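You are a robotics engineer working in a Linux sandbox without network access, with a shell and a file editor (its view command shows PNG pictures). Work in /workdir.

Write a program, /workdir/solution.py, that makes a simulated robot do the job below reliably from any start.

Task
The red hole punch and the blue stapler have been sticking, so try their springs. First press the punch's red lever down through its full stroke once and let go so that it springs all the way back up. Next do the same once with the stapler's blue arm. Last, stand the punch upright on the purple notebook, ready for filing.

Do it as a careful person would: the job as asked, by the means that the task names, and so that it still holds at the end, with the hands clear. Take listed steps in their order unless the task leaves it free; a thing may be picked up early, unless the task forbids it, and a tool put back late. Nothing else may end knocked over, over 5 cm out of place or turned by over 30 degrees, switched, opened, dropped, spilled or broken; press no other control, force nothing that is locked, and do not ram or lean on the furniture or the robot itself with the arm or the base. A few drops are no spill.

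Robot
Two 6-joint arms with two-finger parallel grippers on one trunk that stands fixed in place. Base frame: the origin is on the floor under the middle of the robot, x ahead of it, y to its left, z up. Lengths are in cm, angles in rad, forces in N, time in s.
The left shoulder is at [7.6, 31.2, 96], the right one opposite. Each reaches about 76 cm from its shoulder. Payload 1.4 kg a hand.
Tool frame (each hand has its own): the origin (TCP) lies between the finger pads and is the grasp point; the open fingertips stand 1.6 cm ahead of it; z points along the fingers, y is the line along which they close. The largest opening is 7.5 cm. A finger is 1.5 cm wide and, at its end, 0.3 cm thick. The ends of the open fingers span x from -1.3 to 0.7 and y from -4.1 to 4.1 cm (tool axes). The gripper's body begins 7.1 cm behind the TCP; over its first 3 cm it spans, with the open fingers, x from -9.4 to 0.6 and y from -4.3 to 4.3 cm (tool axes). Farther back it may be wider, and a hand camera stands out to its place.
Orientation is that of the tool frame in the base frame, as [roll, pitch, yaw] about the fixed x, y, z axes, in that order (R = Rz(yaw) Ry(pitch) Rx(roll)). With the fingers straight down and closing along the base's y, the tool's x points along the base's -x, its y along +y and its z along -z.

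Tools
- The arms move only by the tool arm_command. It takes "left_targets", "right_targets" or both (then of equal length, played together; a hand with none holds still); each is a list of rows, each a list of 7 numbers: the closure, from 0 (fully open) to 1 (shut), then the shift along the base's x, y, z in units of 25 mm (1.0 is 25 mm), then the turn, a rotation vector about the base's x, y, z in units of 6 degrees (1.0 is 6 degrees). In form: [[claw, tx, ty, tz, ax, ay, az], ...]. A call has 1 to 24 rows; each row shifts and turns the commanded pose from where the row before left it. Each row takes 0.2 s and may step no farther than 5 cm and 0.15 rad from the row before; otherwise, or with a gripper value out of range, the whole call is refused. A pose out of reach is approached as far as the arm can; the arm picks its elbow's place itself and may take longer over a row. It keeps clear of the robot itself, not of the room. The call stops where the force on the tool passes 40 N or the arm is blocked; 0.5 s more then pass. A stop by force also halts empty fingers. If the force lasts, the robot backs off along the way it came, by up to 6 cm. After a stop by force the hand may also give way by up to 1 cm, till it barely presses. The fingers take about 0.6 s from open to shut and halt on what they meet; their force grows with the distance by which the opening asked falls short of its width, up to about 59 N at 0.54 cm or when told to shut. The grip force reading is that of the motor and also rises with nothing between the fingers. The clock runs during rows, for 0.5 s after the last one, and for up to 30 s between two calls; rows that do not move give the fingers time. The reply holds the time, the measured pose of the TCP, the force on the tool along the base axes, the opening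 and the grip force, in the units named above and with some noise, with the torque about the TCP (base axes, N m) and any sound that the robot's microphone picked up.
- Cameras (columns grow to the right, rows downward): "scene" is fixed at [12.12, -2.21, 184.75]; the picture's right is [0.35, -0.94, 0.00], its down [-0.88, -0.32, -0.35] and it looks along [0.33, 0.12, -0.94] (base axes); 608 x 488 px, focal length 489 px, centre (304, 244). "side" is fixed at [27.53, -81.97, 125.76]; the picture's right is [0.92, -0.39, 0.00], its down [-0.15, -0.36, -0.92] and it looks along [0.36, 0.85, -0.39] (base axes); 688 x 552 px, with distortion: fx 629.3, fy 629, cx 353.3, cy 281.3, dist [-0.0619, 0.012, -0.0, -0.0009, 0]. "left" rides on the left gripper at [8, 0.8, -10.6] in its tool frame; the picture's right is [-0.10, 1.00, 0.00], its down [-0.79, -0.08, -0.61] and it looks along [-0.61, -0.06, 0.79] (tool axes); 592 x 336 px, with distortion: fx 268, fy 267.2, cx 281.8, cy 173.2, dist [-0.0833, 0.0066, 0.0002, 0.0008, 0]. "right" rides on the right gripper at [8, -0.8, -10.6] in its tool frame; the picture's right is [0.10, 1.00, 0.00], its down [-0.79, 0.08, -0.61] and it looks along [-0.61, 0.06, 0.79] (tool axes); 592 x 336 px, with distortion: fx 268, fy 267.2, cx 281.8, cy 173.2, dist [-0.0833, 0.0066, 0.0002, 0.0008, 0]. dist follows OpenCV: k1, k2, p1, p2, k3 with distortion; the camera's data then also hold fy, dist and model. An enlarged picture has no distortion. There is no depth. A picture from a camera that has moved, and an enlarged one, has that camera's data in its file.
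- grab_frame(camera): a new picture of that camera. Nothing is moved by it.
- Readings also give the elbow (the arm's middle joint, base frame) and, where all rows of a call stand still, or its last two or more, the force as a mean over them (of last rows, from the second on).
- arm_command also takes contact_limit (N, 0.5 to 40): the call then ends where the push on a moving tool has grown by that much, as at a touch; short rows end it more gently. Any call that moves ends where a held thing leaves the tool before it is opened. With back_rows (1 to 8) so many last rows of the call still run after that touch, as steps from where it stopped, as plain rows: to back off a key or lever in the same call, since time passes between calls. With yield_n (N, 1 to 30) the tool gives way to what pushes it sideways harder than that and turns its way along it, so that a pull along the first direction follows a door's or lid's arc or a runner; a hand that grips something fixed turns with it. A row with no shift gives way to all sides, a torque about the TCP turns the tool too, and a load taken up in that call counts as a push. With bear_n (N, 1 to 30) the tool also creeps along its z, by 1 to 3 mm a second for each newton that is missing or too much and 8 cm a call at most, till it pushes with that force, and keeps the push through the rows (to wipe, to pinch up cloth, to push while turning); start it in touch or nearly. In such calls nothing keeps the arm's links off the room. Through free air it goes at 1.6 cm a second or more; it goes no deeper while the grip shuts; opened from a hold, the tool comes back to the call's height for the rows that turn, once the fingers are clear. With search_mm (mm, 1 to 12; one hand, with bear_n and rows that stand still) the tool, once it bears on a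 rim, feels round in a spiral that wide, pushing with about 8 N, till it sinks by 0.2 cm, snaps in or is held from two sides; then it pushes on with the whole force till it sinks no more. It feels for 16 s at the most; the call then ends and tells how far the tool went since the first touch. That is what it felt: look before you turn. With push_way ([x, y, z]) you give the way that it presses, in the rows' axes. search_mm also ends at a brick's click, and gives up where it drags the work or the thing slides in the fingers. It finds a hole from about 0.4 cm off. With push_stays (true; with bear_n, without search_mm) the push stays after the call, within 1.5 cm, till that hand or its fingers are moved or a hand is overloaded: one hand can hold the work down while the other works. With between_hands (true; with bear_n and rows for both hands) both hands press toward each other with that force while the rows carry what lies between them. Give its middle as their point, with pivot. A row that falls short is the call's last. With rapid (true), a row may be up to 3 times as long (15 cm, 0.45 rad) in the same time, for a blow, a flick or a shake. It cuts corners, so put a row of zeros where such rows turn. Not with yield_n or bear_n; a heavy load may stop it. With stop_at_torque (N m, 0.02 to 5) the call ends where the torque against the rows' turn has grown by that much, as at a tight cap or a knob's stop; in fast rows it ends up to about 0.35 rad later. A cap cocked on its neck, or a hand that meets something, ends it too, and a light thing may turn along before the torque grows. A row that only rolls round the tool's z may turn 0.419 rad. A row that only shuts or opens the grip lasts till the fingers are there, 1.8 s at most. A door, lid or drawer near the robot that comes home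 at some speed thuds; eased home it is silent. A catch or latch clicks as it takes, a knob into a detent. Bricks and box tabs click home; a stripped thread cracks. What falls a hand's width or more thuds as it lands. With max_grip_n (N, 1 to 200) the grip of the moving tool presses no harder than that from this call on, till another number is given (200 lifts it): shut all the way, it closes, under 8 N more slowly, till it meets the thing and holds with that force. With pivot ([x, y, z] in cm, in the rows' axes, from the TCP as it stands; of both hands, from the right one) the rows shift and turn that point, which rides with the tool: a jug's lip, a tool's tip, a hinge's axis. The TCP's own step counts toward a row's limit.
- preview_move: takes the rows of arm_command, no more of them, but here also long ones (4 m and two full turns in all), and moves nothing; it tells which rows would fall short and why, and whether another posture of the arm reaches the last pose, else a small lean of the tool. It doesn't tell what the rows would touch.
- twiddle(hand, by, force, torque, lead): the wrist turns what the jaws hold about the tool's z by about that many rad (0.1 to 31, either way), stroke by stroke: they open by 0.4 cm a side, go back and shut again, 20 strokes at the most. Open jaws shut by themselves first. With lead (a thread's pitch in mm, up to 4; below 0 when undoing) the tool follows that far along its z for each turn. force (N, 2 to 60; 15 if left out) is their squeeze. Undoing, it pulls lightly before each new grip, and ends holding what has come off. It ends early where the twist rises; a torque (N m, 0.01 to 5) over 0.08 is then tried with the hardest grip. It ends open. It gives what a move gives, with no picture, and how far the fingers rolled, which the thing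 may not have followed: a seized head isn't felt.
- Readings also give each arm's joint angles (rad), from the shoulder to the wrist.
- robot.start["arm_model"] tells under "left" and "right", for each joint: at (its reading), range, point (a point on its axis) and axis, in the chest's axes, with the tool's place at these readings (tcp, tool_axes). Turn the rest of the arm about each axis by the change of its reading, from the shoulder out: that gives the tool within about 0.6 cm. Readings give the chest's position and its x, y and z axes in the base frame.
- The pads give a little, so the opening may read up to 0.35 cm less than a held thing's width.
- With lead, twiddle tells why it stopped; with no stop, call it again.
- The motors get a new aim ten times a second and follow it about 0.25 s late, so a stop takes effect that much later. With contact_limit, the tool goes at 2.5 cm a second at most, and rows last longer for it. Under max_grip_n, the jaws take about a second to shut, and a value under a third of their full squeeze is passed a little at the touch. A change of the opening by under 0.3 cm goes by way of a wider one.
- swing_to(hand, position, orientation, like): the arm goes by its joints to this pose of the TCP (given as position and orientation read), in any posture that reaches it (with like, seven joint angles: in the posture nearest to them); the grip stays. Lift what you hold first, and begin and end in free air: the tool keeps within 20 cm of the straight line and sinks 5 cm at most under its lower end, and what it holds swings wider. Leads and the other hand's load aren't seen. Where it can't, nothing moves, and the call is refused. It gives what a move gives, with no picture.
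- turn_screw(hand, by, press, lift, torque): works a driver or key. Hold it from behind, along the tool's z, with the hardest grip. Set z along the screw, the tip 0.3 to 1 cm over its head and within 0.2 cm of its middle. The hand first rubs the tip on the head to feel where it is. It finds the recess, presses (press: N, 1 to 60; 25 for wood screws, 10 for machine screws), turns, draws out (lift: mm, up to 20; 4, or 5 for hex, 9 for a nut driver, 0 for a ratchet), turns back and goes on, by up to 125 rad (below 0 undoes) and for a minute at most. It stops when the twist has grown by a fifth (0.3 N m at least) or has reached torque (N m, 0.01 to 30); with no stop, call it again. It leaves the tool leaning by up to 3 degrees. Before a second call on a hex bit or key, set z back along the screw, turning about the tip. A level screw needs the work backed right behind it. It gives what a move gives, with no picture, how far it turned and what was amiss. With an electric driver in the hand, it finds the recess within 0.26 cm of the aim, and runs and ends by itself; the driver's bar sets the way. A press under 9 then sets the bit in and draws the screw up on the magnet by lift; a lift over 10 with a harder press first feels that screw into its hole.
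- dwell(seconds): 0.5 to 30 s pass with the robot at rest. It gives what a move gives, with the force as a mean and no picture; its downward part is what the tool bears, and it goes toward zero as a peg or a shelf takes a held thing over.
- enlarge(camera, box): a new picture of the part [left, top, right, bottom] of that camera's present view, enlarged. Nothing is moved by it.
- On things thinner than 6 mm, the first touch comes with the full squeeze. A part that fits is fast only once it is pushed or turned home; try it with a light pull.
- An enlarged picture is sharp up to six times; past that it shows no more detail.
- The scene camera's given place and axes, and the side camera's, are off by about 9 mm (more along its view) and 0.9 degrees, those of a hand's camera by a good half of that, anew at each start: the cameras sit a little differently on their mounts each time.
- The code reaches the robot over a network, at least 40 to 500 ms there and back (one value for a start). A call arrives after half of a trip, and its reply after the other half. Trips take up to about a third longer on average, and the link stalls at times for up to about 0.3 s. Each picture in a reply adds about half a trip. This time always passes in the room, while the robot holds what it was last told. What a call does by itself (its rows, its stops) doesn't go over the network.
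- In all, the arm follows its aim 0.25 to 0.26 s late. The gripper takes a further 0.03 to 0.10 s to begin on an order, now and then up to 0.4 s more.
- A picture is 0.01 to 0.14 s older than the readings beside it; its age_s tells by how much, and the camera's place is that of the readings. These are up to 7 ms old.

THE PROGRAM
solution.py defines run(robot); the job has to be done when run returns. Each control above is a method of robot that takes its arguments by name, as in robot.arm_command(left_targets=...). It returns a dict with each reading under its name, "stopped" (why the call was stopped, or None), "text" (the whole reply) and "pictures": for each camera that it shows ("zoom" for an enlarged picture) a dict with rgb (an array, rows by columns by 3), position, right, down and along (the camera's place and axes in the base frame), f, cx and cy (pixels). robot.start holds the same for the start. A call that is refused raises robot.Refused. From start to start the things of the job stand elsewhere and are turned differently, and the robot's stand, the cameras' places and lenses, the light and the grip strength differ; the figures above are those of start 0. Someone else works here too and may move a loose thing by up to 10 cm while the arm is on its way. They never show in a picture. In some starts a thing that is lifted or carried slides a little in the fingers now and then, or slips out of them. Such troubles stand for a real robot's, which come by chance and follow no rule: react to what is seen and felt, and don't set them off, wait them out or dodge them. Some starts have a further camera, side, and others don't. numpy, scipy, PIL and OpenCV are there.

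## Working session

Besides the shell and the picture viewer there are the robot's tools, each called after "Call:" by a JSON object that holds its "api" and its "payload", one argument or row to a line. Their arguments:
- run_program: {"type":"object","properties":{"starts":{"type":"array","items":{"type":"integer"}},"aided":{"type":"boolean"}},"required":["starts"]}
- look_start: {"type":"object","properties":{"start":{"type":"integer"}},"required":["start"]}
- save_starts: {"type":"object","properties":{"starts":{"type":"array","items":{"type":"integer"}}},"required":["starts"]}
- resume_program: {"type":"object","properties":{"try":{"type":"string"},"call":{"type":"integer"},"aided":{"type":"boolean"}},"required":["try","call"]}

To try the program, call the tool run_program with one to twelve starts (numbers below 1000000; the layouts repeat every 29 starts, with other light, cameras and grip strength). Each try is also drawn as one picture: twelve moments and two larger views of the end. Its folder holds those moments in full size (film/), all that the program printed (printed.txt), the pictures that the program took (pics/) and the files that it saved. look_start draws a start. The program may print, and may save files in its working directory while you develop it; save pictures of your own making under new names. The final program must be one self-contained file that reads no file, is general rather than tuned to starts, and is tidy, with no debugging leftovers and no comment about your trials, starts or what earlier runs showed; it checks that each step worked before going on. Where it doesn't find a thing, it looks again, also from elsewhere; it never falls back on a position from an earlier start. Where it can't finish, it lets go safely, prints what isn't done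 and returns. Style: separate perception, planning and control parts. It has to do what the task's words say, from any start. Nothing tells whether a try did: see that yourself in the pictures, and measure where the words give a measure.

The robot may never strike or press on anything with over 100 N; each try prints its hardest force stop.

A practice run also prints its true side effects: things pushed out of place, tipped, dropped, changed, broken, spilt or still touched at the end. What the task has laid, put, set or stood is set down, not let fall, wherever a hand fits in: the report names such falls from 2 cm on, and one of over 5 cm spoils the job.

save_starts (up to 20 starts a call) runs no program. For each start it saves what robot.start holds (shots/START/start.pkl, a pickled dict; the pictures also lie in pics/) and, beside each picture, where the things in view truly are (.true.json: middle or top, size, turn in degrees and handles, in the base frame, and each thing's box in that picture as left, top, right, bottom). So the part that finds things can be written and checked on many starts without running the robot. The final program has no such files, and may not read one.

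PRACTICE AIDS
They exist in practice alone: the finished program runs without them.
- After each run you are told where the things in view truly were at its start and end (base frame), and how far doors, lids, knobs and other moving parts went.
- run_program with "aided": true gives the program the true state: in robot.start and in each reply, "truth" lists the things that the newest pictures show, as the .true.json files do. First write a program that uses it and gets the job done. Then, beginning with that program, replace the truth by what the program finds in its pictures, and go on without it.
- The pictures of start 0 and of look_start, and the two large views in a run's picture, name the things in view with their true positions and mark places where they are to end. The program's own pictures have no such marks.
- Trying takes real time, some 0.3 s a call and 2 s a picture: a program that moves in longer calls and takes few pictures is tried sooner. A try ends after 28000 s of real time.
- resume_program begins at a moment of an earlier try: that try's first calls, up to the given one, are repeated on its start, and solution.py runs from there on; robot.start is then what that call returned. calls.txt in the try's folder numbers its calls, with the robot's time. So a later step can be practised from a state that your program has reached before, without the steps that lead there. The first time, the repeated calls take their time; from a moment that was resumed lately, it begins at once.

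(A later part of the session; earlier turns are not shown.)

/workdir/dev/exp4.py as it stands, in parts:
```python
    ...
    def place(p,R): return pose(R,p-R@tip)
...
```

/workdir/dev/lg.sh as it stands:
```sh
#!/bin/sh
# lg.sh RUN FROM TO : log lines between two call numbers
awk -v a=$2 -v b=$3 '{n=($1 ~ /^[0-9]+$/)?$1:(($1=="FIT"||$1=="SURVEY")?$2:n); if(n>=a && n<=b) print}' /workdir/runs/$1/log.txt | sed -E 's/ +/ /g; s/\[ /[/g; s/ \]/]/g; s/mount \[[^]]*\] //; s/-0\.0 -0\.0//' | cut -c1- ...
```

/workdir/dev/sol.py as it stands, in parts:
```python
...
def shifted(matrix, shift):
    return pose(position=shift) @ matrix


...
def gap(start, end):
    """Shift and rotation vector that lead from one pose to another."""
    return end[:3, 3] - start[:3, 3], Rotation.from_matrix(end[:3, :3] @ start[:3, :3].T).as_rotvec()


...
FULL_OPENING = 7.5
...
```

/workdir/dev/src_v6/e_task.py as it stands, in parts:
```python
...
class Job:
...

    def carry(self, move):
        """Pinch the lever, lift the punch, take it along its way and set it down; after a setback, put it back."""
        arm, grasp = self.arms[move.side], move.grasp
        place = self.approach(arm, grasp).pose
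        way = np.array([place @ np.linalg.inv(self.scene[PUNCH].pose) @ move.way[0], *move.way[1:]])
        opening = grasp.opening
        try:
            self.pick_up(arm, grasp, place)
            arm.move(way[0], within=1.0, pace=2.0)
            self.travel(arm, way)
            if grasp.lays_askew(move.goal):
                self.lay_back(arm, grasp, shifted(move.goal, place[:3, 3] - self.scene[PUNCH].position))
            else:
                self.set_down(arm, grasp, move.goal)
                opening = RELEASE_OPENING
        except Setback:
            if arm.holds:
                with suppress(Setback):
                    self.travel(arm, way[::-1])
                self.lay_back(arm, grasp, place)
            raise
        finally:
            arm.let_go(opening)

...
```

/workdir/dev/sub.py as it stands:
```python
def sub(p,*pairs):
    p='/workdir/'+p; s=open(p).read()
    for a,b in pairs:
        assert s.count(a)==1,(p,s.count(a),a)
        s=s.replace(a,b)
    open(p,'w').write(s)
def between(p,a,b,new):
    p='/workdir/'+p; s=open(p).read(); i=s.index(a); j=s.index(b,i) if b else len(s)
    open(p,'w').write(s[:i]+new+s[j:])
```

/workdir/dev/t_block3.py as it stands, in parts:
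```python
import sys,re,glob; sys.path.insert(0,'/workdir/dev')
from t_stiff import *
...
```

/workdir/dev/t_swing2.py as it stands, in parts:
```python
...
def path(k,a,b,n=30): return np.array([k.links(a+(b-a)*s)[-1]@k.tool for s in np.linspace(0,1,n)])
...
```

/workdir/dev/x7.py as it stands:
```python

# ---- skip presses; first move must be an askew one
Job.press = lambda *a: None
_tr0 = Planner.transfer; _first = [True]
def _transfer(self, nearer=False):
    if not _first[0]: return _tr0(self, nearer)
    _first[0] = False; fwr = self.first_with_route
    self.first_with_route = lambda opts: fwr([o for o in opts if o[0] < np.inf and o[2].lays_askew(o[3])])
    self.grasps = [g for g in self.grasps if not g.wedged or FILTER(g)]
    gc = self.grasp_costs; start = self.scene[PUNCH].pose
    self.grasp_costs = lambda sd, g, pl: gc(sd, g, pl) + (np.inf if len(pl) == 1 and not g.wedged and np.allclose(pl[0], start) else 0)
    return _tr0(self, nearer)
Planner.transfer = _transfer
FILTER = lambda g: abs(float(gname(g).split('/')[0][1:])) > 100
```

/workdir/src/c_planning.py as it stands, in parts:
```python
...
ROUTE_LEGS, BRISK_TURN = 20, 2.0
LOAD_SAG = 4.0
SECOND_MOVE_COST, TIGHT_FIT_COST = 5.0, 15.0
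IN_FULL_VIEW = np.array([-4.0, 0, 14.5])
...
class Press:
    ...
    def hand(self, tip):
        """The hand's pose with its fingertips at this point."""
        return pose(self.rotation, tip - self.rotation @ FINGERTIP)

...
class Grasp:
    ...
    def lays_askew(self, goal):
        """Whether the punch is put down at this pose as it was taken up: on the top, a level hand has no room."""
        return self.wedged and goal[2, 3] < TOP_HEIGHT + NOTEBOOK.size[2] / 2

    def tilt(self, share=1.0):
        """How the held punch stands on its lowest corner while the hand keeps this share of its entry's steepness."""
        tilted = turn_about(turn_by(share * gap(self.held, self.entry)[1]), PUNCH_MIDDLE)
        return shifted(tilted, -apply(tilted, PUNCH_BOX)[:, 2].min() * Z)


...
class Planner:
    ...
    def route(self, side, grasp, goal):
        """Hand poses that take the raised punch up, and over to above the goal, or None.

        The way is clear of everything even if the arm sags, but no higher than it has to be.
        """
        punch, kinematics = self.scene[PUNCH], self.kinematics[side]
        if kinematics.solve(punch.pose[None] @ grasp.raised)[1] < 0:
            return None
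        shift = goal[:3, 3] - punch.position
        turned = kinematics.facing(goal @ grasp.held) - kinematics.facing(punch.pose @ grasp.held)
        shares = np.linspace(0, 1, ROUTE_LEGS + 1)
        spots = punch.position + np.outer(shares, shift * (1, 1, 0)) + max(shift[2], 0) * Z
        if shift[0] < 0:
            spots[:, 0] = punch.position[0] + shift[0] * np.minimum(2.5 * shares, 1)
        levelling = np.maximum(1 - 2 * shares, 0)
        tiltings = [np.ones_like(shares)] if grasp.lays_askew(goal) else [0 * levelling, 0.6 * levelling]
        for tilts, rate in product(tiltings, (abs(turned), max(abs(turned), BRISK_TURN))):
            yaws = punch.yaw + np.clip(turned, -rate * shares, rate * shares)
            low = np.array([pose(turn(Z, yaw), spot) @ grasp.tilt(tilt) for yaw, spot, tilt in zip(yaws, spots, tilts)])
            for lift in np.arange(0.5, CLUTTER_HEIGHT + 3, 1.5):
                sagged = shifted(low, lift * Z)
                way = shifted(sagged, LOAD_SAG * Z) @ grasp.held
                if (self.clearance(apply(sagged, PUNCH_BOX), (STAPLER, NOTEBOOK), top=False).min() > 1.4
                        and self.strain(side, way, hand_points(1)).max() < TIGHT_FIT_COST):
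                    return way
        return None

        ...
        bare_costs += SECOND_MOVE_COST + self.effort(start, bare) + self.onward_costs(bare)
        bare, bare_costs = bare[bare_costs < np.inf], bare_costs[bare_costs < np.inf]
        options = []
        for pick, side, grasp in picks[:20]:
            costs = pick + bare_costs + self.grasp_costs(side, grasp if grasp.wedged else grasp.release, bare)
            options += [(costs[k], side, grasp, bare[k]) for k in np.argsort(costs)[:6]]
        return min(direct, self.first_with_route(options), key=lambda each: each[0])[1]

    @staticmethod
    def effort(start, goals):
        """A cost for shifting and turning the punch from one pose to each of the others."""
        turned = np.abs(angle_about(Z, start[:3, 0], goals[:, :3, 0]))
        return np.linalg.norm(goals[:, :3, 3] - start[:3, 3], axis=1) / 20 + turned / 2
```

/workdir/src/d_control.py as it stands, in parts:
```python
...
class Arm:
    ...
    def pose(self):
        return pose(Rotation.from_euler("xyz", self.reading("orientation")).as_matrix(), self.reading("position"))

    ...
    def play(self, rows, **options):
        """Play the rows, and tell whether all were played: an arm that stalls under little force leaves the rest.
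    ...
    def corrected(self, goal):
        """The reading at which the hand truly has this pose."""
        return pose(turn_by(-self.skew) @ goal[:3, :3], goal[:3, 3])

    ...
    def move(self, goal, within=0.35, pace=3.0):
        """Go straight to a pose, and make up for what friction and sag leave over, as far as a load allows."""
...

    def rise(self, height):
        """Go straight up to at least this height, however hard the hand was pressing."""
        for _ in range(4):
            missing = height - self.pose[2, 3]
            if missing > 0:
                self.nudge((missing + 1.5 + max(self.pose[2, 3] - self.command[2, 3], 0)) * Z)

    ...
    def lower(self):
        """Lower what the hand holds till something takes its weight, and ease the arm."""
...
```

```bash
cd /workdir; sh dev/lg.sh 032_start175 56 102 200; sed -n 92,97p runs/032_start175/calls.txt
```

```text
FIT 56 stapler [58.43 9.64 79.93] yaw -83.6 ang 8.4 skew [1.72 1.54 0.31] m 0.98 c 30 d [-0.17 0.25 -0.47] ERR [-0.57 -0.36 -0.07] 6.4
FIT 56 stapler [58.42 9.64 80.01] yaw -83.7 ang 8.7 skew [1.51 1.19 0.36] m 0.98 c 26 d [-0.18 0.25 -0.39] ERR [-0.58 -0.36 0.01] 6.3
 57 l [5.14 -1.41 11.55] -> [54.37 9.72 92.61] F [-1.7 1. -0.9] w 0.0 sl63 P[62.6, 21.5, 81.9] y10 t0  
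 58 l [-4.83 3.29 2.74] -> [49.46 12.98 94.75] F [9.3 -4.1 1.8] w 0.0 sl64 P[62.6, 21.5, 81.9] y10 t0  
 59 l [0. 0. 0.] -> [49.32 13.01 94.6] F [0.9 -0.7 -0.3] w 7.5 sl64 P[62.6, 21.5, 81.9] y10 t0  
FIT 60 stapler [59.23 10.48 80.13] yaw -84.5 ang -0.0 skew [1.06 1.23 -0.59] m 0.97 c 22 d [0.63 1.09 -0.27] ERR [0.23 0.48 0.13] 5.5
FIT 60 stapler [59.28 10.46 80.29] yaw -84.6 ang 0.4 skew [0.86 0.77 -0.55] m 0.97 c 27 d [0.69 1.07 -0.11] ERR [0.28 0.46 0.29] 5.4
 61 l [0. 0. 1.9] -> [49.44 12.98 96.53] F [-1. 0.1 -1.9] w 7.5 sl64 P[62.6, 21.5, 81.9] y10 t0  
 62 l swing -> [48.46 13.34 105.98] F [1.6 -0.9 1.3] w 7.5 sl52 P[62.6, 21.5, 81.9] y10 t0  
 63 l swing -> [22.18 52.38 103.04] F [4.1 3.4 4.3] w 7.5 sl74 P[62.6, 21.5, 81.9] y10 t0  
SURVEY 65 hole punch [62.36 21.48 79.98] y10 m0.98; stapler [59.25 10.14 80.] y-89 m0.96; notebook [60.87 -20.68 79.97] y175 m0.98; off [1.46 0.91 0.] front [-0.01 45.6]
PLAN left d-90/m55/u1.75 aside [54.36 25.48 80.] yaw -15 h 9.8
 66 l swing -> [53.41 19.38 107.29] F [0.6 -0.7 0.2] w 7.5 sl41 P[62.6, 21.5, 81.9] y10 t0  
 67 l swing -> [54.82 18.86 97.23] F [-4.7 1.5 -2.9] w 7.5 sl53 P[62.6, 21.5, 81.9] y10 t0  
FIT 68 hole punch [62.04 22.15 79.81] yaw 14.4 ang -0.0 skew [2.48 1.8 -1.12] m 0.99 c 54 d [-0.32 0.67 -0.17] ERR [-0.56 0.65 -0.19] 4.4
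 69 l [0. 0. 0.] -> [54.81 18.83 97.23] F [-2.1 0.4 -0.9] w 7.5 sl53 P[62.6, 21.5, 81.9] y10 t0  
 70 l [1.87 0.04 -5.49] -> [56.83 18.45 92.54] F [1.1 0. 2.] w 7.5 sl50 P[62.6, 21.5, 81.9] y10 t0  
 71 l [-0.15 0.42 -0.8] -> [56.75 18.87 91.7] F [-0.5 -0.3 2.6] w 7.5 sl51 P[62.6, 21.5, 81.9] y10 t0  
FIT 72 hole punch [62.13 21.98 79.84] yaw 14.4 ang -0.0 skew [2.65 1.73 -0.95] m 0.99 c 37 d [0.1 -0.17 0.03] ERR [-0.47 0.48 -0.16] 4.4
 73 l [1.66 -0.27 -2.09] -> [58.03 18.88 88.74] F [-6.9 2.6 -1.] w 7.5 sl52 P[62.6, 21.5, 81.9] y10 t0  
 74 l [0.38 -0.28 0.87] -> [58.71 18.71 89.38] F [5. -2.3 -0.9] w 7.5 sl51 P[62.6, 21.5, 81.9] y10 t0  
FIT 75 hole punch [62.16 21.75 79.91] yaw 14.5 ang -0.0 skew [2.59 1.95 -0.82] m 0.99 c 25 d [0.03 -0.23 0.08] ERR [-0.44 0.25 -0.09] 4.5
 76 l [2.02 -0.48 -2.73] -> [60.67 18.18 87.22] F [-8.4 2.6 0.2] w 7.5 sl50 P[62.6, 21.5, 81.9] y10 t0  
 77 l [0.06 0.05 -0.57] -> [60.82 18.32 86.77] F [-9.9 2.2 0.9] w 7.5 sl51 P[62.6, 21.5, 81.9] y10 t0  
 78 l [0. 0. 0.] -> [61.89 18.37 88.26] F [-3.4 0.4 1.5] w 3.51 sl48 P[63.3, 21.8, 83.2] y8 t14 (far_down -2 side -14) 2.1 -0.0 
 79 l [1.97 0.92 10.26] -> [61.44 19.18 94.49] F [-11.3 3.2 -6.4] w 0.93 sl55 P[61.5, 20.0, 86.7] y-42 t50 (far_down 32 side -41)  
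 80 l [0. 0. 0.] -> [61.49 19.09 94.57] F [-9.8 2.6 -5.9] w 0.9 sl55 P[61.6, 19.8, 86.7] y-42 t51 (far_down 34 side -41)  
 81 l [1.21 0.06 1.86] -> [62.39 19.02 95.08] F [-3.3 0.4 -3.6] w 0.9 sl53 P[62.8, 19.8, 87.2] y-41 t48 (far_down 32 side -38)  
 82 l [0.31 0.13 1.35] -> [62.91 19.1 95.88] F [-8.6 3.1 -7.6] w 0.9 sl51 P[63.5, 19.8, 88.0] y-40 t47 (far_down 31 side -37)  
 83 l [-9.36 3.86 0.61] -> [53.77 23.47 97.37] F [1.1 -1.2 -5.8] w 0.9 sl48 P[54.9, 23.2, 89.8] y-67 t43 (far_down 30 side -33)  
 84 l [-0.42 -0.24 -1.44] -> [52.95 23.58 96.01] F [4.4 0.1 -2.] w 0.9 sl50 P[54.1, 23.9, 88.4] y-68 t45 (far_down 28 side -35)  
 85 l [0. 0. -0.8] -> [52.88 23.6 95.45] F [3.8 0.1 -2.] w 0.9 sl50 P[54.0, 23.9, 87.9] y-68 t45 (far_down 29 side -35)  
 86 l [0. 0. -0.8] -> [52.9 23.58 94.97] F [2.3 0.5 -1.4] w 0.9 sl50 P[54.1, 23.9, 87.4] y-68 t44 (far_down 28 side -35)  
 87 l [0. 0. -0.8] -> [52.78 23.47 94.39] F [1.6 0.7 -1.2] w 0.9 sl50 P[54.0, 23.7, 86.8] y-68 t44 (far_down 28 side -35)  
 88 l [0. 0. -0.8] -> [52.87 23.46 93.95] F [0.1 0.4 -0.8] w 0.9 sl49 P[54.2, 23.7, 86.4] y-68 t43 (far_down 28 side -35)  
 89 l [0. 0. -0.8] -> [52.85 23.48 93.76] F [0.5 0.3 4.1] w 0.9 sl49 P[54.2, 23.7, 86.3] y-68 t43 (far_down 28 side -35)  
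 90 l [0. 0. -0.8] -> [53.09 23.42 93.62] F [0.3 0.5 4.5] w 0.9 sl48 P[54.6, 23.7, 86.2] y-67 t42 (far_down 25 side -34)  
 91 l [-1.44 0.35 -0.98] -> [53.02 23.52 93.58] F [-3.1 0.8 0.8] w 0.9 sl48 P[54.6, 23.7, 86.2] y-67 t42 (far_down 25 side -34)  
 92 l [0. 0. 0.] -> [53. 23.48 93.58] F [-0.2 0.3 1.4] w 0.93 sl48 P[54.6, 23.7, 86.2] y-67 t42 (far_down 25 side -34)  
 93 l [-1.91 -0.02 -6.65] -> [54.24 22.94 93.37] F [-6.7 1. 17.] w 1.5 sl39 P[55.3, 23.4, 86.6] y-70 t48 (far_down 30 side -38) 1.2 -0.0 
 94 l [0. 0. 0.] -> [53.3 23.02 91.2] F [-12. 1.8 17.] w 2.7 sl43 P[56.0, 22.9, 84.5] y-55 t23 (far_down 10 side -20)  : the force on the tool passed its limit at 40 N (the readings
 95 l [0. 0. 0.] -> [53.14 23.12 90.99] F [-1.2 0.3 -1.4] w 7.5 sl43 P[55.3, 23.0, 83.4] y-52 t14 (far_down 4 side -13)  
 96 l [0.16 -0.1 -0.09] -> [53.14 23.07 90.98] F [-2.6 1.1 -0.3] w 7.5 sl43 P[55.3, 23.0, 83.4] y-52 t14 (far_down 4 side -13)  
 97 l [-3.91 2.42 6.34] -> [50.06 25.33 97.4] F [-0.6 -1.5 -3.1] w 7.5 sl41 P[55.0, 23.1, 81.9] y-52 t0  
>>> Trying again: the left arm stopped: stopped in row 2 (left hand): the force on the tool passed its limit at 40 N (the readings are from after the stop); the commanded pose is now the measured one
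 98 l swing -> [48.91 25.36 106.07] F [0.5 -0.3 -0.2] w 7.5 sl31 P[55.0, 23.1, 81.9] y-52 t0  
 99 l swing -> [21.99 51.88 102.86] F [-2.9 -3.4 -4.] w 7.5 sl75 P[55.0, 23.1, 81.9] y-52 t0  
SURVEY 101 hole punch [54.68 23.07 79.98] y-51 m0.95; stapler [59.07 10.31 80.] y-89 m0.97; notebook [60.69 -20.53 79.97] y175 m0.98; off [1.26 1.08 0.] front [-0.01 45.6]
PLAN right d-15/m0/n2.2 final [60.69 -20.53 81.27] yaw -100 h 16.1
 102 r swing -> [45.44 18.12 109.85] F [-1.6 -0.8 0.8] w 7.5 sl3 P[55.0, 23.1, 81.9] y-52 t0  
92 135.2 s arm_command
93 137.5 s arm_command
94 138.6 s arm_command
95 141.1 s arm_command
96 142.1 s arm_command
97 144.1 s arm_command
```

View /workdir/runs/032_start175/film.png

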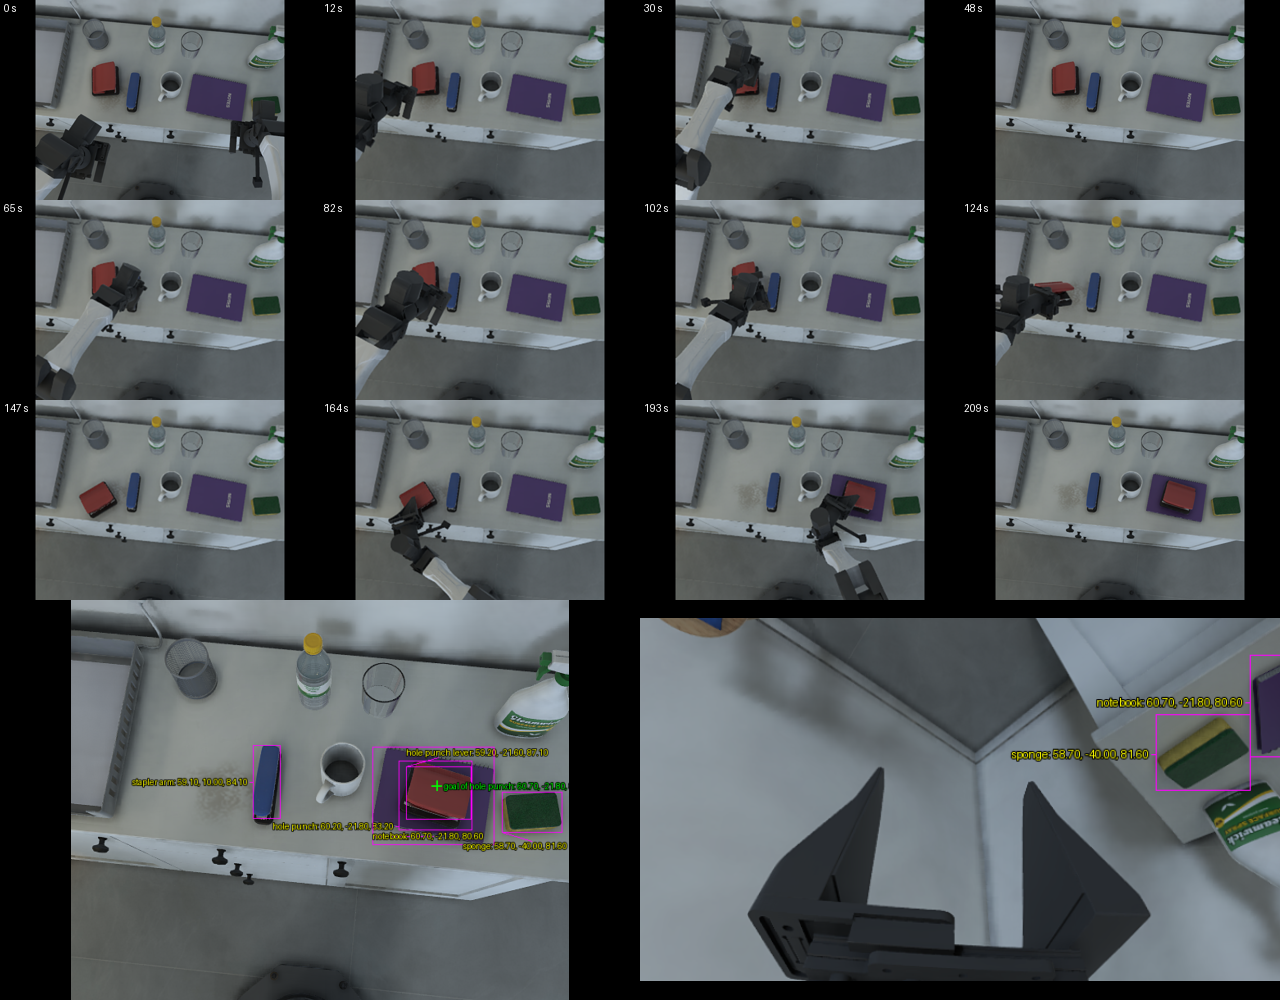

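```bash
cd /workdir; for r in 032_start184 031_start146 031_start147 031_start157; do echo == $r; n=$(grep -n "aside" runs/$r/log.txt | head -1 | cut -d: -f1); sed -n "$n,\$p" runs/$r/log.txt | grep -v FIT | awk '/SURVEY/{exit} {print}' | sed -E 's/ +/ /g; s/\[ /[/g; s/ \]/]/g' | awk 'NR==1 || (/ t[1-9]/ && !/\[0\. 0\. -0\.8\]/)' | cut -c1-170; done
```

```text
== 032_start184
PLAN left d-90/m35/n2.2 aside [55.12 18.2 80.] yaw -30 h 14.5
 74 l [0. 0. 0.] -> [65.33 15.43 88.22] F [-2.2 0.6 1.] w 2.02 sl30 P[67.5, 18.0, 82.9] y-13 t11 (far_down -1 side -11) 0.3 -0.0 
 75 l [1.74 0.22 9.08] -> [65.07 15.61 91.47] F [-1. 0. -5.3] w 0.93 sl39 P[65.2, 18.2, 85.2] y-22 t38 (far_down 5 side -38) -0.0 -0.0 
 76 l [0. 0. 0.] -> [65.08 15.66 91.48] F [2.6 -0.4 -5.4] w 0.9 sl39 P[65.2, 18.2, 85.2] y-22 t38 (far_down 5 side -38) -0.0 -0.0 
 77 l [0.76 -0.22 9.66] -> [65.6 15.4 99.21] F [-4. 0. -7.8] w 0.9 sl37 P[65.9, 17.7, 92.8] y-23 t36 (far_down 6 side -35) -0.0 -0.0 
 78 l [0.24 0.04 1.93] -> [65.93 15.41 100.77] F [0.2 0.2 -7.8] w 0.9 sl35 P[66.5, 17.6, 94.4] y-23 t34 (far_down 4 side -33) -0.0 -0.0 
 79 l [-13.24 0.99 0.38] -> [52.93 16.28 104.23] F [-4.1 -0.6 -4.9] w 0.9 sl29 P[54.9, 17.3, 98.0] y-49 t27 (far_down 5 side -27) -0.0 -0.0 
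 80 l [-0.17 0.07 -9.59] -> [52.49 16.37 95.4] F [2.8 0.5 -0.1] w 0.9 sl32 P[54.4, 17.8, 89.3] y-50 t31 (far_down 4 side -31) -0.0 -0.0 
 89 l [-0.43 0.14 -0.92] -> [52.96 16.37 90.31] F [3. -0.1 0.5] w 0.9 sl30 P[55.2, 17.8, 84.5] y-49 t29 (far_down 0 side -29) -0.0 -0.0 
 90 l [0. 0. 0.] -> [52.96 16.37 90.29] F [-2.2 -0. 1.1] w 0.91 sl30 P[55.2, 17.8, 84.5] y-49 t29 (far_down 0 side -29) -0.0 -0.0 
 91 l [-1.9 0.6 -3.52] -> [52.34 16.51 89.67] F [0.3 0.7 4.7] w 0.91 sl27 P[54.9, 17.9, 84.1] y-48 t25 (far_down 1 side -25) 0.3 -0.0 
== 031_start146
PLAN left d-105/m45/u2.2 aside [53.3 25.9 80.] yaw 0 h 9.2
 14 l [0. 0. 0.] -> [61.2 18.49 88.3] F [-2.9 0.9 1.3] w 2.65 sl34 P[63.3, 21.6, 83.1] y10 t13 (far_down -1 side -13) 1.1 -0.0 
 15 l [1.8 0.64 9.74] -> [60.62 19.35 92.58] F [-0.6 0.5 -6.8] w 0.92 sl43 P[60.0, 21.6, 86.2] y-7 t50 (far_down 6 side -49) -0.0 -0.0 
 16 l [0. 0. 0.] -> [60.59 19.3 92.55] F [-0. -0.2 -6.4] w 0.89 sl44 P[59.9, 21.5, 86.2] y-7 t50 (far_down 6 side -49) -0.0 -0.0 
 17 l [1.3 -0.06 3.53] -> [61.91 19.16 95.38] F [-3.1 0.8 -5.7] w 0.89 sl38 P[61.8, 21.2, 88.8] y-7 t45 (far_down 7 side -44) -0.0 -0.0 
 18 l [-9.21 3.84 0.5] -> [52.95 22.98 97.17] F [4.2 -1.1 -3.8] w 0.89 sl35 P[53.5, 24.6, 90.8] y-21 t41 (far_down 9 side -41) -0.0 -0.0 
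 19 l [0.28 2.32 -1.59] -> [52.95 25.14 96.68] F [-2.4 0.6 -4.6] w 0.89 sl35 P[53.7, 27.1, 90.5] y-20 t41 (far_down 7 side -41) -0.0 -0.0 
 20 l [0.28 0.16 -1.1] -> [52.95 25.4 95.26] F [-0.1 -0.6 -1.4] w 0.89 sl37 P[53.5, 27.2, 89.1] y-20 t43 (far_down 7 side -42) -0.0 -0.0 
 28 l [-1.03 -0.1 -1.32] -> [53.75 25.2 91.37] F [1. 0.8 3.] w 0.89 sl34 P[54.7, 27.2, 85.3] y-19 t40 (far_down 5 side -39) -0.0 -0.0 
 29 l [0. 0. 0.] -> [53.74 25.18 91.37] F [1.4 0.1 2.2] w 0.92 sl34 P[54.7, 27.2, 85.3] y-19 t40 (far_down 5 side -39) -0.0 -0.0 
 30 l [-2.48 -0.25 -4.3] -> [53.06 24.7 90.5] F [-3.5 1. 7.9] w 0.92 sl30 P[54.4, 26.9, 84.9] y-15 t36 (far_down -0 side -36) -0.0 -0.0 
== 031_start147
PLAN left d105/m55/n1.75 aside [58.33 23.1 80.] yaw 180 h 9.9
 14 l [0. 0. 0.] -> [69.92 25.02 88.83] F [-2.2 0.5 1.4] w 2.45 sl40 P[67.5, 21.8, 84.0] y138 t24 (far_down -1 side 24) 1.2 -0.0 
 15 l [1.34 -1.62 10.27] -> [68.31 24.73 93.78] F [-15.6 0.7 -6.9] w 0.94 sl51 P[65.2, 23.4, 87.9] y167 t54 (far_down 17 side 52) -0.0 -0.0 
 16 l [0. 0. 0.] -> [68.4 24.74 93.89] F [-11.2 0.4 -5.5] w 0.92 sl51 P[65.2, 23.4, 87.9] y167 t54 (far_down 17 side 52) -0.0 -0.0 
 17 l [0.79 -0.07 1.86] -> [68.99 24.55 94.07] F [7.1 0.1 -3.5] w 0.92 sl49 P[66.0, 23.2, 87.9] y167 t52 (far_down 16 side 50) -0.0 -0.0 
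 18 l [0.2 0.12 1.68] -> [69.32 24.71 95.02] F [-6.6 -0.2 -5.9] w 0.92 sl47 P[66.5, 23.2, 88.9] y167 t51 (far_down 17 side 49) -0.0 -0.0 
 19 l [-11.15 1.09 1.55] -> [57.86 25.72 98.77] F [-4.5 2.3 -6.] w 0.92 sl43 P[56.9, 23.4, 92.4] y-148 t50 (far_down 23 side 46) -0.0 -0.0 
 20 l [1.45 -0.44 -3.53] -> [58.85 25.24 95.06] F [-8.4 1.6 -5.5] w 0.92 sl47 P[57.8, 22.2, 88.9] y-148 t52 (far_down 19 side 49) -0.0 -0.0 
 27 l [-1.42 0.15 -0.87] -> [59.22 25.16 92.24] F [0.8 0.1 0.8] w 0.92 sl46 P[58.4, 22.3, 86.2] y-150 t51 (far_down 17 side 49) -0.0 -0.0 
 28 l [0. 0. 0.] -> [59.22 25.16 92.23] F [-2.3 0.8 0.6] w 0.94 sl46 P[58.4, 22.3, 86.2] y-150 t51 (far_down 17 side 49) -0.0 -0.0 
 29 l [-2.07 0.32 -6.] -> [59.27 26.91 90.45] F [-0.2 1.2 9.7] w 0.98 sl40 P[58.4, 23.6, 85.5] y-169 t50 (far_down -0 side 49) 0.4 -0.0 
 30 l [0. 0. 0.] -> [57. 25.98 86.18] F [-1.8 0.8 1.8] w 7.5 sl46 P[55.4, 23.4, 83.0] y-174 t11 (far_down -0 side 11) -0.0 -0.0 
 31 l [0. 0. 0.] -> [56.99 25.97 86.17] F [-2.2 0.9 0.2] w 7.5 sl46 P[55.4, 23.4, 83.0] y-174 t11 (far_down -0 side 11) -0.0 -0.0 
 32 l [0.01 0.01 -0.29] -> [56.97 25.97 86.03] F [-3.6 2.1 0.8] w 7.5 sl47 P[55.4, 23.5, 82.9] y-174 t11 (far_down 0 side 11) -0.0 -0.0 
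 33 l [-3.49 -2.76 6.56] -> [52.59 23.01 90.42] F [0.1 1.6 -4.3] w 7.5 sl49 P[54.8, 22.2, 83.0] y-163 t10 (far_down 3 side 10) -0.0 -0.0 
== 031_start157
PLAN left d105/m35/n2.2 aside [51.25 20.34 80.] yaw 180 h 8.6
 14 l [0. 0. 0.] -> [50.43 27.92 88.9] F [-2. -0.5 1.2] w 2.16 sl24 P[51.9, 24.1, 82.9] y171 t11 (far_down -0 side 11) -0.0 -0.0 
 15 l [1.64 -0.48 9.1] -> [49.78 28.19 92.7] F [-0.9 0.6 -8.3] w 0.94 sl33 P[48.9, 25.3, 85.8] y-178 t40 (far_down 6 side 40) -0.0 -0.0 
 16 l [0. 0. 0.] -> [49.75 28.18 92.77] F [2. 0.6 -6.6] w 0.94 sl33 P[48.8, 25.3, 85.9] y-178 t41 (far_down 6 side 41) -0.0 -0.0 
 17 l [1.42 -0.14 3.28] -> [51.25 28.16 95.43] F [6.1 0.9 -4.5] w 0.94 sl28 P[51.0, 25.2, 88.4] y-178 t35 (far_down 5 side 35) -0.0 -0.0 
 18 l [-1.27 -4.88 -0.18] -> [50.18 23.39 96.35] F [-8.1 4. -4.7] w 0.94 sl25 P[50.8, 20.9, 89.3] y-168 t32 (far_down 8 side 31) -0.0 -0.0 
 19 l [2.44 0.47 -0.82] -> [52.55 23.57 95.75] F [-4.9 1.3 -4.1] w 0.94 sl27 P[53.1, 20.5, 88.9] y-168 t33 (far_down 4 side 33) -0.0 -0.0 
 28 l [-0.82 -0.07 -1.56] -> [53.25 23.22 91.18] F [-1.2 0.4 1.3] w 0.94 sl24 P[54.2, 20.3, 84.6] y-169 t30 (far_down 3 side 30) -0.0 -0.0 
 29 l [0. 0. 0.] -> [53.25 23.25 91.16] F [-2.3 0.4 1.8] w 0.94 sl24 P[54.2, 20.3, 84.6] y-169 t30 (far_down 3 side 30) -0.0 -0.0 
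 30 l [-2.38 0.67 -3.56] -> [52.42 23.63 90.5] F [2.5 -1.5 1.3] w 0.94 sl22 P[53.9, 20.3, 84.2] y-170 t26 (far_down -1 side 26) -0.0 -0.0 
```

```bash
cd /workdir; cat > /tmp/e.py <<'EOF'
import sys; sys.path.insert(0,'/workdir/dev')
from sub import *
sub('src/c_planning.py',('''    def tilt(self, share=1.0):
''','''    def touchdown(self, goal):
        """Where to bring the punch so that it ends at this pose: from its far edge, it rocks back toward the hand."""
        rocking = ROCKING_RADIUS * np.cross(gap(self.held, self.entry)[1], Z)
        return goal @ pose(position=rocking) if self.lays_askew(goal) else goal

    def tilt(self, share=1.0):
'''),
('LOAD_SAG = 4.0\n','LOAD_SAG, ROCKING_RADIUS = 4.0, 5.0\n'),
('        shift = goal[:3, 3] - punch.position\n','        shift = grasp.touchdown(goal)[:3, 3] - punch.position\n'))
between('src/e_task.py','    @staticmethod\n    def lay_back','    def carry','''    @staticmethod
    def lay_back(arm, grasp, place):
        """Lower the punch as it hangs; if it is tilted, give way as it rocks down onto its base at this place."""
        touchdown = grasp.touchdown(place) @ grasp.raised
        with suppress(Setback):
            arm.move(shifted(touchdown, 3 * Z), within=1.0, pace=2.0)
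        arm.lower()
        miss = gap(touchdown, arm.pose)[0]
        if grasp.wedged and np.linalg.norm(miss) < 6:
            arm.open_on_way(shifted(place @ grasp.entry, miss * (1, 1, 0)), grasp.opening)

''')
sub('src/d_control.py',('''    def rise(self, height):
''','''    def open_on_way(self, goal, opening):
        """Go slowly to a pose, opening the fingers bit by bit."""
        rows = np.array(self.rows(*gap(self.command, self.corrected(goal)), pace=0.7))
        rows[:, 0] = np.linspace(1 - self.opening / FULL_OPENING, 1 - opening / FULL_OPENING, len(rows))
        self.closure = rows[-1, 0]
        self.play(rows)

    def rise(self, height):
'''))
EOF
python3 /tmp/e.py; sed -i 's/^FILTER = .*/FILTER = lambda g: True/' dev/x7.py; sh dev/build.sh dev/dbg.py dev/x7.py; time python3 dev/t_plan.py 1 2 7 10 12 2>&1 | tail -20
```

```text
396
1 l55/0/x0 l65/0/x0 [62.6 21.5] b99: l d-90/m55/u1.75 ->[54.6 27.5] b75 h10 | r d-15/m10/n2.2 ->NB b0 h16 0.3s 8.6s
2 l55/-35/x0 l55/0/x0 [66.7 22.7] b-133: l d105/m45/n2.2 ->[58.7 18.7] b-90 h11 | l d44/m0/n2.2 ->NB b-80 h16 0.7s 7.2s
7 l60/30/x0 l55/0/x0 [69.2 24.6] b-25: l d15/m20/u2.2 ->[59.2 16.6] b0 h13 | r d15/m0/n2.2 ->NB b-10 h16 0.6s 5.9s
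10 l55/-35/x0 l60/0/x0 [66.7 17.7] b83: r d-59/m10/n1.75 ->NB b20 h16 1.1s 10.6s
12 l75/0/x0 l65/0/x0 [51.4 24.4] b-102: l d90/m35/n2.2 ->NB b-90 h16 0.1s 7.5s
real	0m57.114s
user	0m56.550s
sys	0m0.596s
```

Call:
{"api": "run_program", "payload": {
  "starts": [175,147,157,184,149,204],
  "aided": true
}}

```text
start 175: the program ran to its end; ended at 139 s after 79 calls; force stops 0; side effects: none; picture: runs/033_start175/film.png
truly, at the start (base frame, cm): hole punch lever middle [62.8, 20.5, 85.8], turned to -0.0 degrees (shut 0.0, open 16.0); stapler arm middle [59.1, 10.0, 84.1], turned to -0.0 degrees (shut 0.0, open 9.0); hole punch middle [62.6, 21.5, 81.9], turned 10.0 degrees; notebook middle [60.7, -21.8, 80.6], turned 174.0 degrees; sponge middle [58.7, -40.0, 81.6]; mug middle [60.7, -3.0, 84.7], turned 150.0 degrees; spray bottle middle [76.7, -38.0, 93.5], turned -90.0 degrees; spray bottle trigger middle [76.7, -34.3, 102.5], turned to -0.0 degrees (shut 0.0, open 20.0); stapler middle [59.0, 10.0, 81.6], turned 0.0 degrees; tumbler middle [78.7, -10.0, 84.6], turned 0.0 degrees
truly, at the end (base frame, cm): hole punch lever middle [58.8, -20.9, 87.1], turned to -0.0 degrees (shut 0.0, open 16.0); stapler arm middle [59.1, 10.0, 84.1], turned to -0.0 degrees (shut 0.0, open 9.0); hole punch middle [59.8, -21.2, 83.2], turned -103.0 degrees; notebook middle [60.7, -21.8, 80.6], turned 174.0 degrees; sponge middle [58.7, -40.0, 81.6]
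truly, parts that move: hole punch lever turns from 0 (shut) to 16 (open) degrees: -0 at the start, -0 to 2.5 on the way, -0 at the end; stapler arm turns from 0 (shut) to 9 (open) degrees: -0 at the start, -0 to -0 on the way, -0 at the end; spray bottle trigger turns from 0 (shut) to 20 (open) degrees: -0 at the start, -0 to -0 on the way, -0 at the end; top sideboard drawer slides from 0 (shut) to 308 (open) mm: 0 at the start, 0 to 0 on the way, 0 at the end
Done.

start 147: the program ran to its end; ended at 170 s after 105 calls; force stops 0; side effects: none; picture: runs/033_start147/film.png
truly, at the start (base frame, cm): hole punch lever middle [67.4, 23.5, 85.8], turned to -0.0 degrees (shut 0.0, open 16.0); stapler arm middle [64.1, 10.0, 84.1], turned to -0.0 degrees (shut 0.0, open 9.0); hole punch middle [66.7, 22.7, 81.9], turned 137.0 degrees; notebook middle [65.5, -23.1, 80.6], turned 89.0 degrees; sponge middle [63.7, -40.0, 81.6]; mug middle [65.7, -3.0, 84.7], turned 150.0 degrees; spray bottle middle [81.7, -38.0, 93.5], turned -90.0 degrees; spray bottle trigger middle [81.7, -34.3, 102.5], turned to -0.0 degrees (shut 0.0, open 20.0)
truly, at the end (base frame, cm): hole punch lever middle [62.3, -21.3, 87.1], turned to -0.0 degrees (shut 0.0, open 16.0); stapler arm middle [64.1, 10.0, 84.1], turned to -0.0 degrees (shut 0.0, open 9.0); hole punch middle [62.2, -22.4, 83.2], turned 176.0 degrees; notebook middle [65.5, -23.1, 80.6], turned 89.0 degrees
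truly, parts that move: hole punch lever turns from 0 (shut) to 16 (open) degrees: -0 at the start, -0 to 2.1 on the way, -0 at the end; stapler arm turns from 0 (shut) to 9 (open) degrees: -0 at the start, -0 to -0 on the way, -0 at the end; spray bottle trigger turns from 0 (shut) to 20 (open) degrees: -0 at the start, -0 to -0 on the way, -0 at the end; top sideboard drawer slides from 0 (shut) to 308 (open) mm: 0 at the start, 0 to 0 on the way, 0 at the end
Done.

start 157: the program ran to its end; ended at 123 s after 73 calls; force stops 0; side effects: none; picture: runs/033_start157/film.png
truly, at the start (base frame, cm): hole punch lever middle [51.6, 25.4, 85.8], turned to -0.0 degrees (shut 0.0, open 16.0); stapler arm middle [59.1, 10.0, 84.1], turned to -0.0 degrees (shut 0.0, open 9.0); hole punch middle [51.4, 24.4, 81.9], turned 169.0 degrees; notebook middle [58.0, -22.8, 80.6], turned 98.0 degrees; sponge middle [58.7, -40.0, 81.6]; mug middle [60.7, -3.0, 84.7], turned 150.0 degrees; spray bottle middle [76.7, -38.0, 93.5], turned -90.0 degrees; spray bottle trigger middle [76.7, -34.3, 102.5], turned to -0.0 degrees (shut 0.0, open 20.0); tumbler middle [78.7, -10.0, 84.6], turned 0.0 degrees
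truly, at the end (base frame, cm): hole punch lever middle [57.1, -20.3, 87.1], turned to -0.0 degrees (shut 0.0, open 16.0); stapler arm middle [59.1, 10.0, 84.1], turned to -0.0 degrees (shut 0.0, open 9.0); hole punch middle [57.3, -21.3, 83.2], turned -173.0 degrees; notebook middle [58.0, -22.8, 80.6], turned 98.0 degrees; sponge middle [58.7, -40.0, 81.6]
truly, parts that move: hole punch lever turns from 0 (shut) to 16 (open) degrees: -0 at the start, -0 to 0.6 on the way, -0 at the end; stapler arm turns from 0 (shut) to 9 (open) degrees: -0 at the start, -0 to -0 on the way, -0 at the end; spray bottle trigger turns from 0 (shut) to 20 (open) degrees: -0 at the start, -0 to -0 on the way, -0 at the end; top sideboard drawer slides from 0 (shut) to 308 (open) mm: 0 at the start, 0 to 0 on the way, 0 at the end
Done.

start 184: the program ran to its end; ended at 129 s after 80 calls; force stops 0; side effects: none; picture: runs/033_start184/film.png
truly, at the start (base frame, cm): hole punch lever middle [66.6, 16.7, 85.8], turned to -0.0 degrees (shut 0.0, open 16.0); stapler arm middle [59.1, 5.0, 84.1], turned to -0.0 degrees (shut 0.0, open 9.0); hole punch middle [66.7, 17.7, 81.9], turned -7.0 degrees; notebook middle [59.8, -25.1, 80.6], turned 100.0 degrees; mug middle [60.7, -8.0, 84.7], turned 150.0 degrees
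truly, at the end (base frame, cm): hole punch lever middle [58.3, -25.0, 87.1], turned to -0.0 degrees (shut 0.0, open 16.0); stapler arm middle [59.1, 5.0, 84.1], turned to -0.0 degrees (shut 0.0, open 9.0); hole punch middle [59.3, -25.1, 83.2], turned -91.0 degrees; notebook middle [59.8, -25.1, 80.6], turned 100.0 degrees; sponge middle [58.7, -45.0, 81.6]
truly, parts that move: hole punch lever turns from 0 (shut) to 16 (open) degrees: -0 at the start, -0 to 1.3 on the way, -0 at the end; stapler arm turns from 0 (shut) to 9 (open) degrees: -0 at the start, -0 to -0 on the way, -0 at the end; top sideboard drawer slides from 0 (shut) to 308 (open) mm: 0 at the start, 0 to 0 on the way, 0 at the end; spray bottle trigger turns from 0 (shut) to 20 (open) degrees: -0 at the start, -0 to -0 on the way, -0 at the end
Done.

start 149: the program ran to its end; ended at 117 s after 77 calls; force stops 0; side effects: none; picture: runs/033_start149/film.png
truly, at the start (base frame, cm): hole punch lever middle [56.3, 24.2, 85.8], turned to -0.0 degrees (shut 0.0, open 16.0); stapler arm middle [59.1, 10.0, 84.1], turned to -0.0 degrees (shut 0.0, open 9.0); hole punch middle [56.1, 25.2, 81.9], turned 10.0 degrees; notebook middle [58.5, -21.6, 80.6], turned 106.0 degrees; sponge middle [58.7, -40.0, 81.6]; mug middle [60.7, -3.0, 84.7], turned 150.0 degrees; spray bottle middle [76.7, -38.0, 93.5], turned -90.0 degrees; spray bottle trigger middle [76.7, -34.3, 102.5], turned to -0.0 degrees (shut 0.0, open 20.0); tumbler middle [78.7, -10.0, 84.6], turned 0.0 degrees
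truly, at the end (base frame, cm): hole punch lever middle [57.5, -21.5, 87.1], turned to -0.0 degrees (shut 0.0, open 16.0); stapler arm middle [59.1, 10.0, 84.1], turned to -0.0 degrees (shut 0.0, open 9.0); hole punch middle [58.5, -21.4, 83.2], turned -82.0 degrees; notebook middle [58.5, -21.6, 80.6], turned 106.0 degrees; sponge middle [58.7, -40.0, 81.6]
truly, parts that move: hole punch lever turns from 0 (shut) to 16 (open) degrees: -0 at the start, -0 to 0.9 on the way, -0 at the end; stapler arm turns from 0 (shut) to 9 (open) degrees: -0 at the start, -0 to -0 on the way, -0 at the end; spray bottle trigger turns from 0 (shut) to 20 (open) degrees: -0 at the start, -0 to -0 on the way, -0 at the end; top sideboard drawer slides from 0 (shut) to 308 (open) mm: 0 at the start, 0 to 0 on the way, 0 at the end
Done.

start 204: the program ran to its end; ended at 155 s after 94 calls; force stops 0; side effects: none; picture: runs/033_start204/film.png
truly, at the start (base frame, cm): hole punch lever middle [62.8, 20.5, 85.8], turned to -0.0 degrees (shut 0.0, open 16.0); stapler arm middle [59.1, 10.0, 84.1], turned to -0.0 degrees (shut 0.0, open 9.0); hole punch middle [62.6, 21.5, 81.9], turned 10.0 degrees; notebook middle [60.7, -21.8, 80.6], turned 174.0 degrees; sponge middle [58.7, -40.0, 81.6]; mug middle [60.7, -3.0, 84.7], turned 150.0 degrees; spray bottle middle [76.7, -38.0, 93.5], turned -90.0 degrees; spray bottle trigger middle [76.7, -34.3, 102.5], turned to -0.0 degrees (shut 0.0, open 20.0); tumbler middle [78.7, -10.0, 84.6], turned 0.0 degrees
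truly, at the end (base frame, cm): hole punch lever middle [59.1, -21.0, 87.1], turned to -0.0 degrees (shut 0.0, open 16.0); stapler arm middle [59.1, 10.0, 84.1], turned to -0.0 degrees (shut 0.0, open 9.0); hole punch middle [60.1, -21.3, 83.2], turned -102.0 degrees; notebook middle [60.7, -21.8, 80.6], turned 174.0 degrees; sponge middle [58.7, -40.0, 81.6]
truly, parts that move: hole punch lever turns from 0 (shut) to 16 (open) degrees: -0 at the start, -0 to 1.8 on the way, -0 at the end; stapler arm turns from 0 (shut) to 9 (open) degrees: -0 at the start, -0 to -0 on the way, -0 at the end; spray bottle trigger turns from 0 (shut) to 20 (open) degrees: -0 at the start, -0 to -0 on the way, -0 at the end; top sideboard drawer slides from 0 (shut) to 308 (open) mm: 0 at the start, 0 to 0 on the way, 0 at the end
Trying again: the hole punch has been moved
Done.
```

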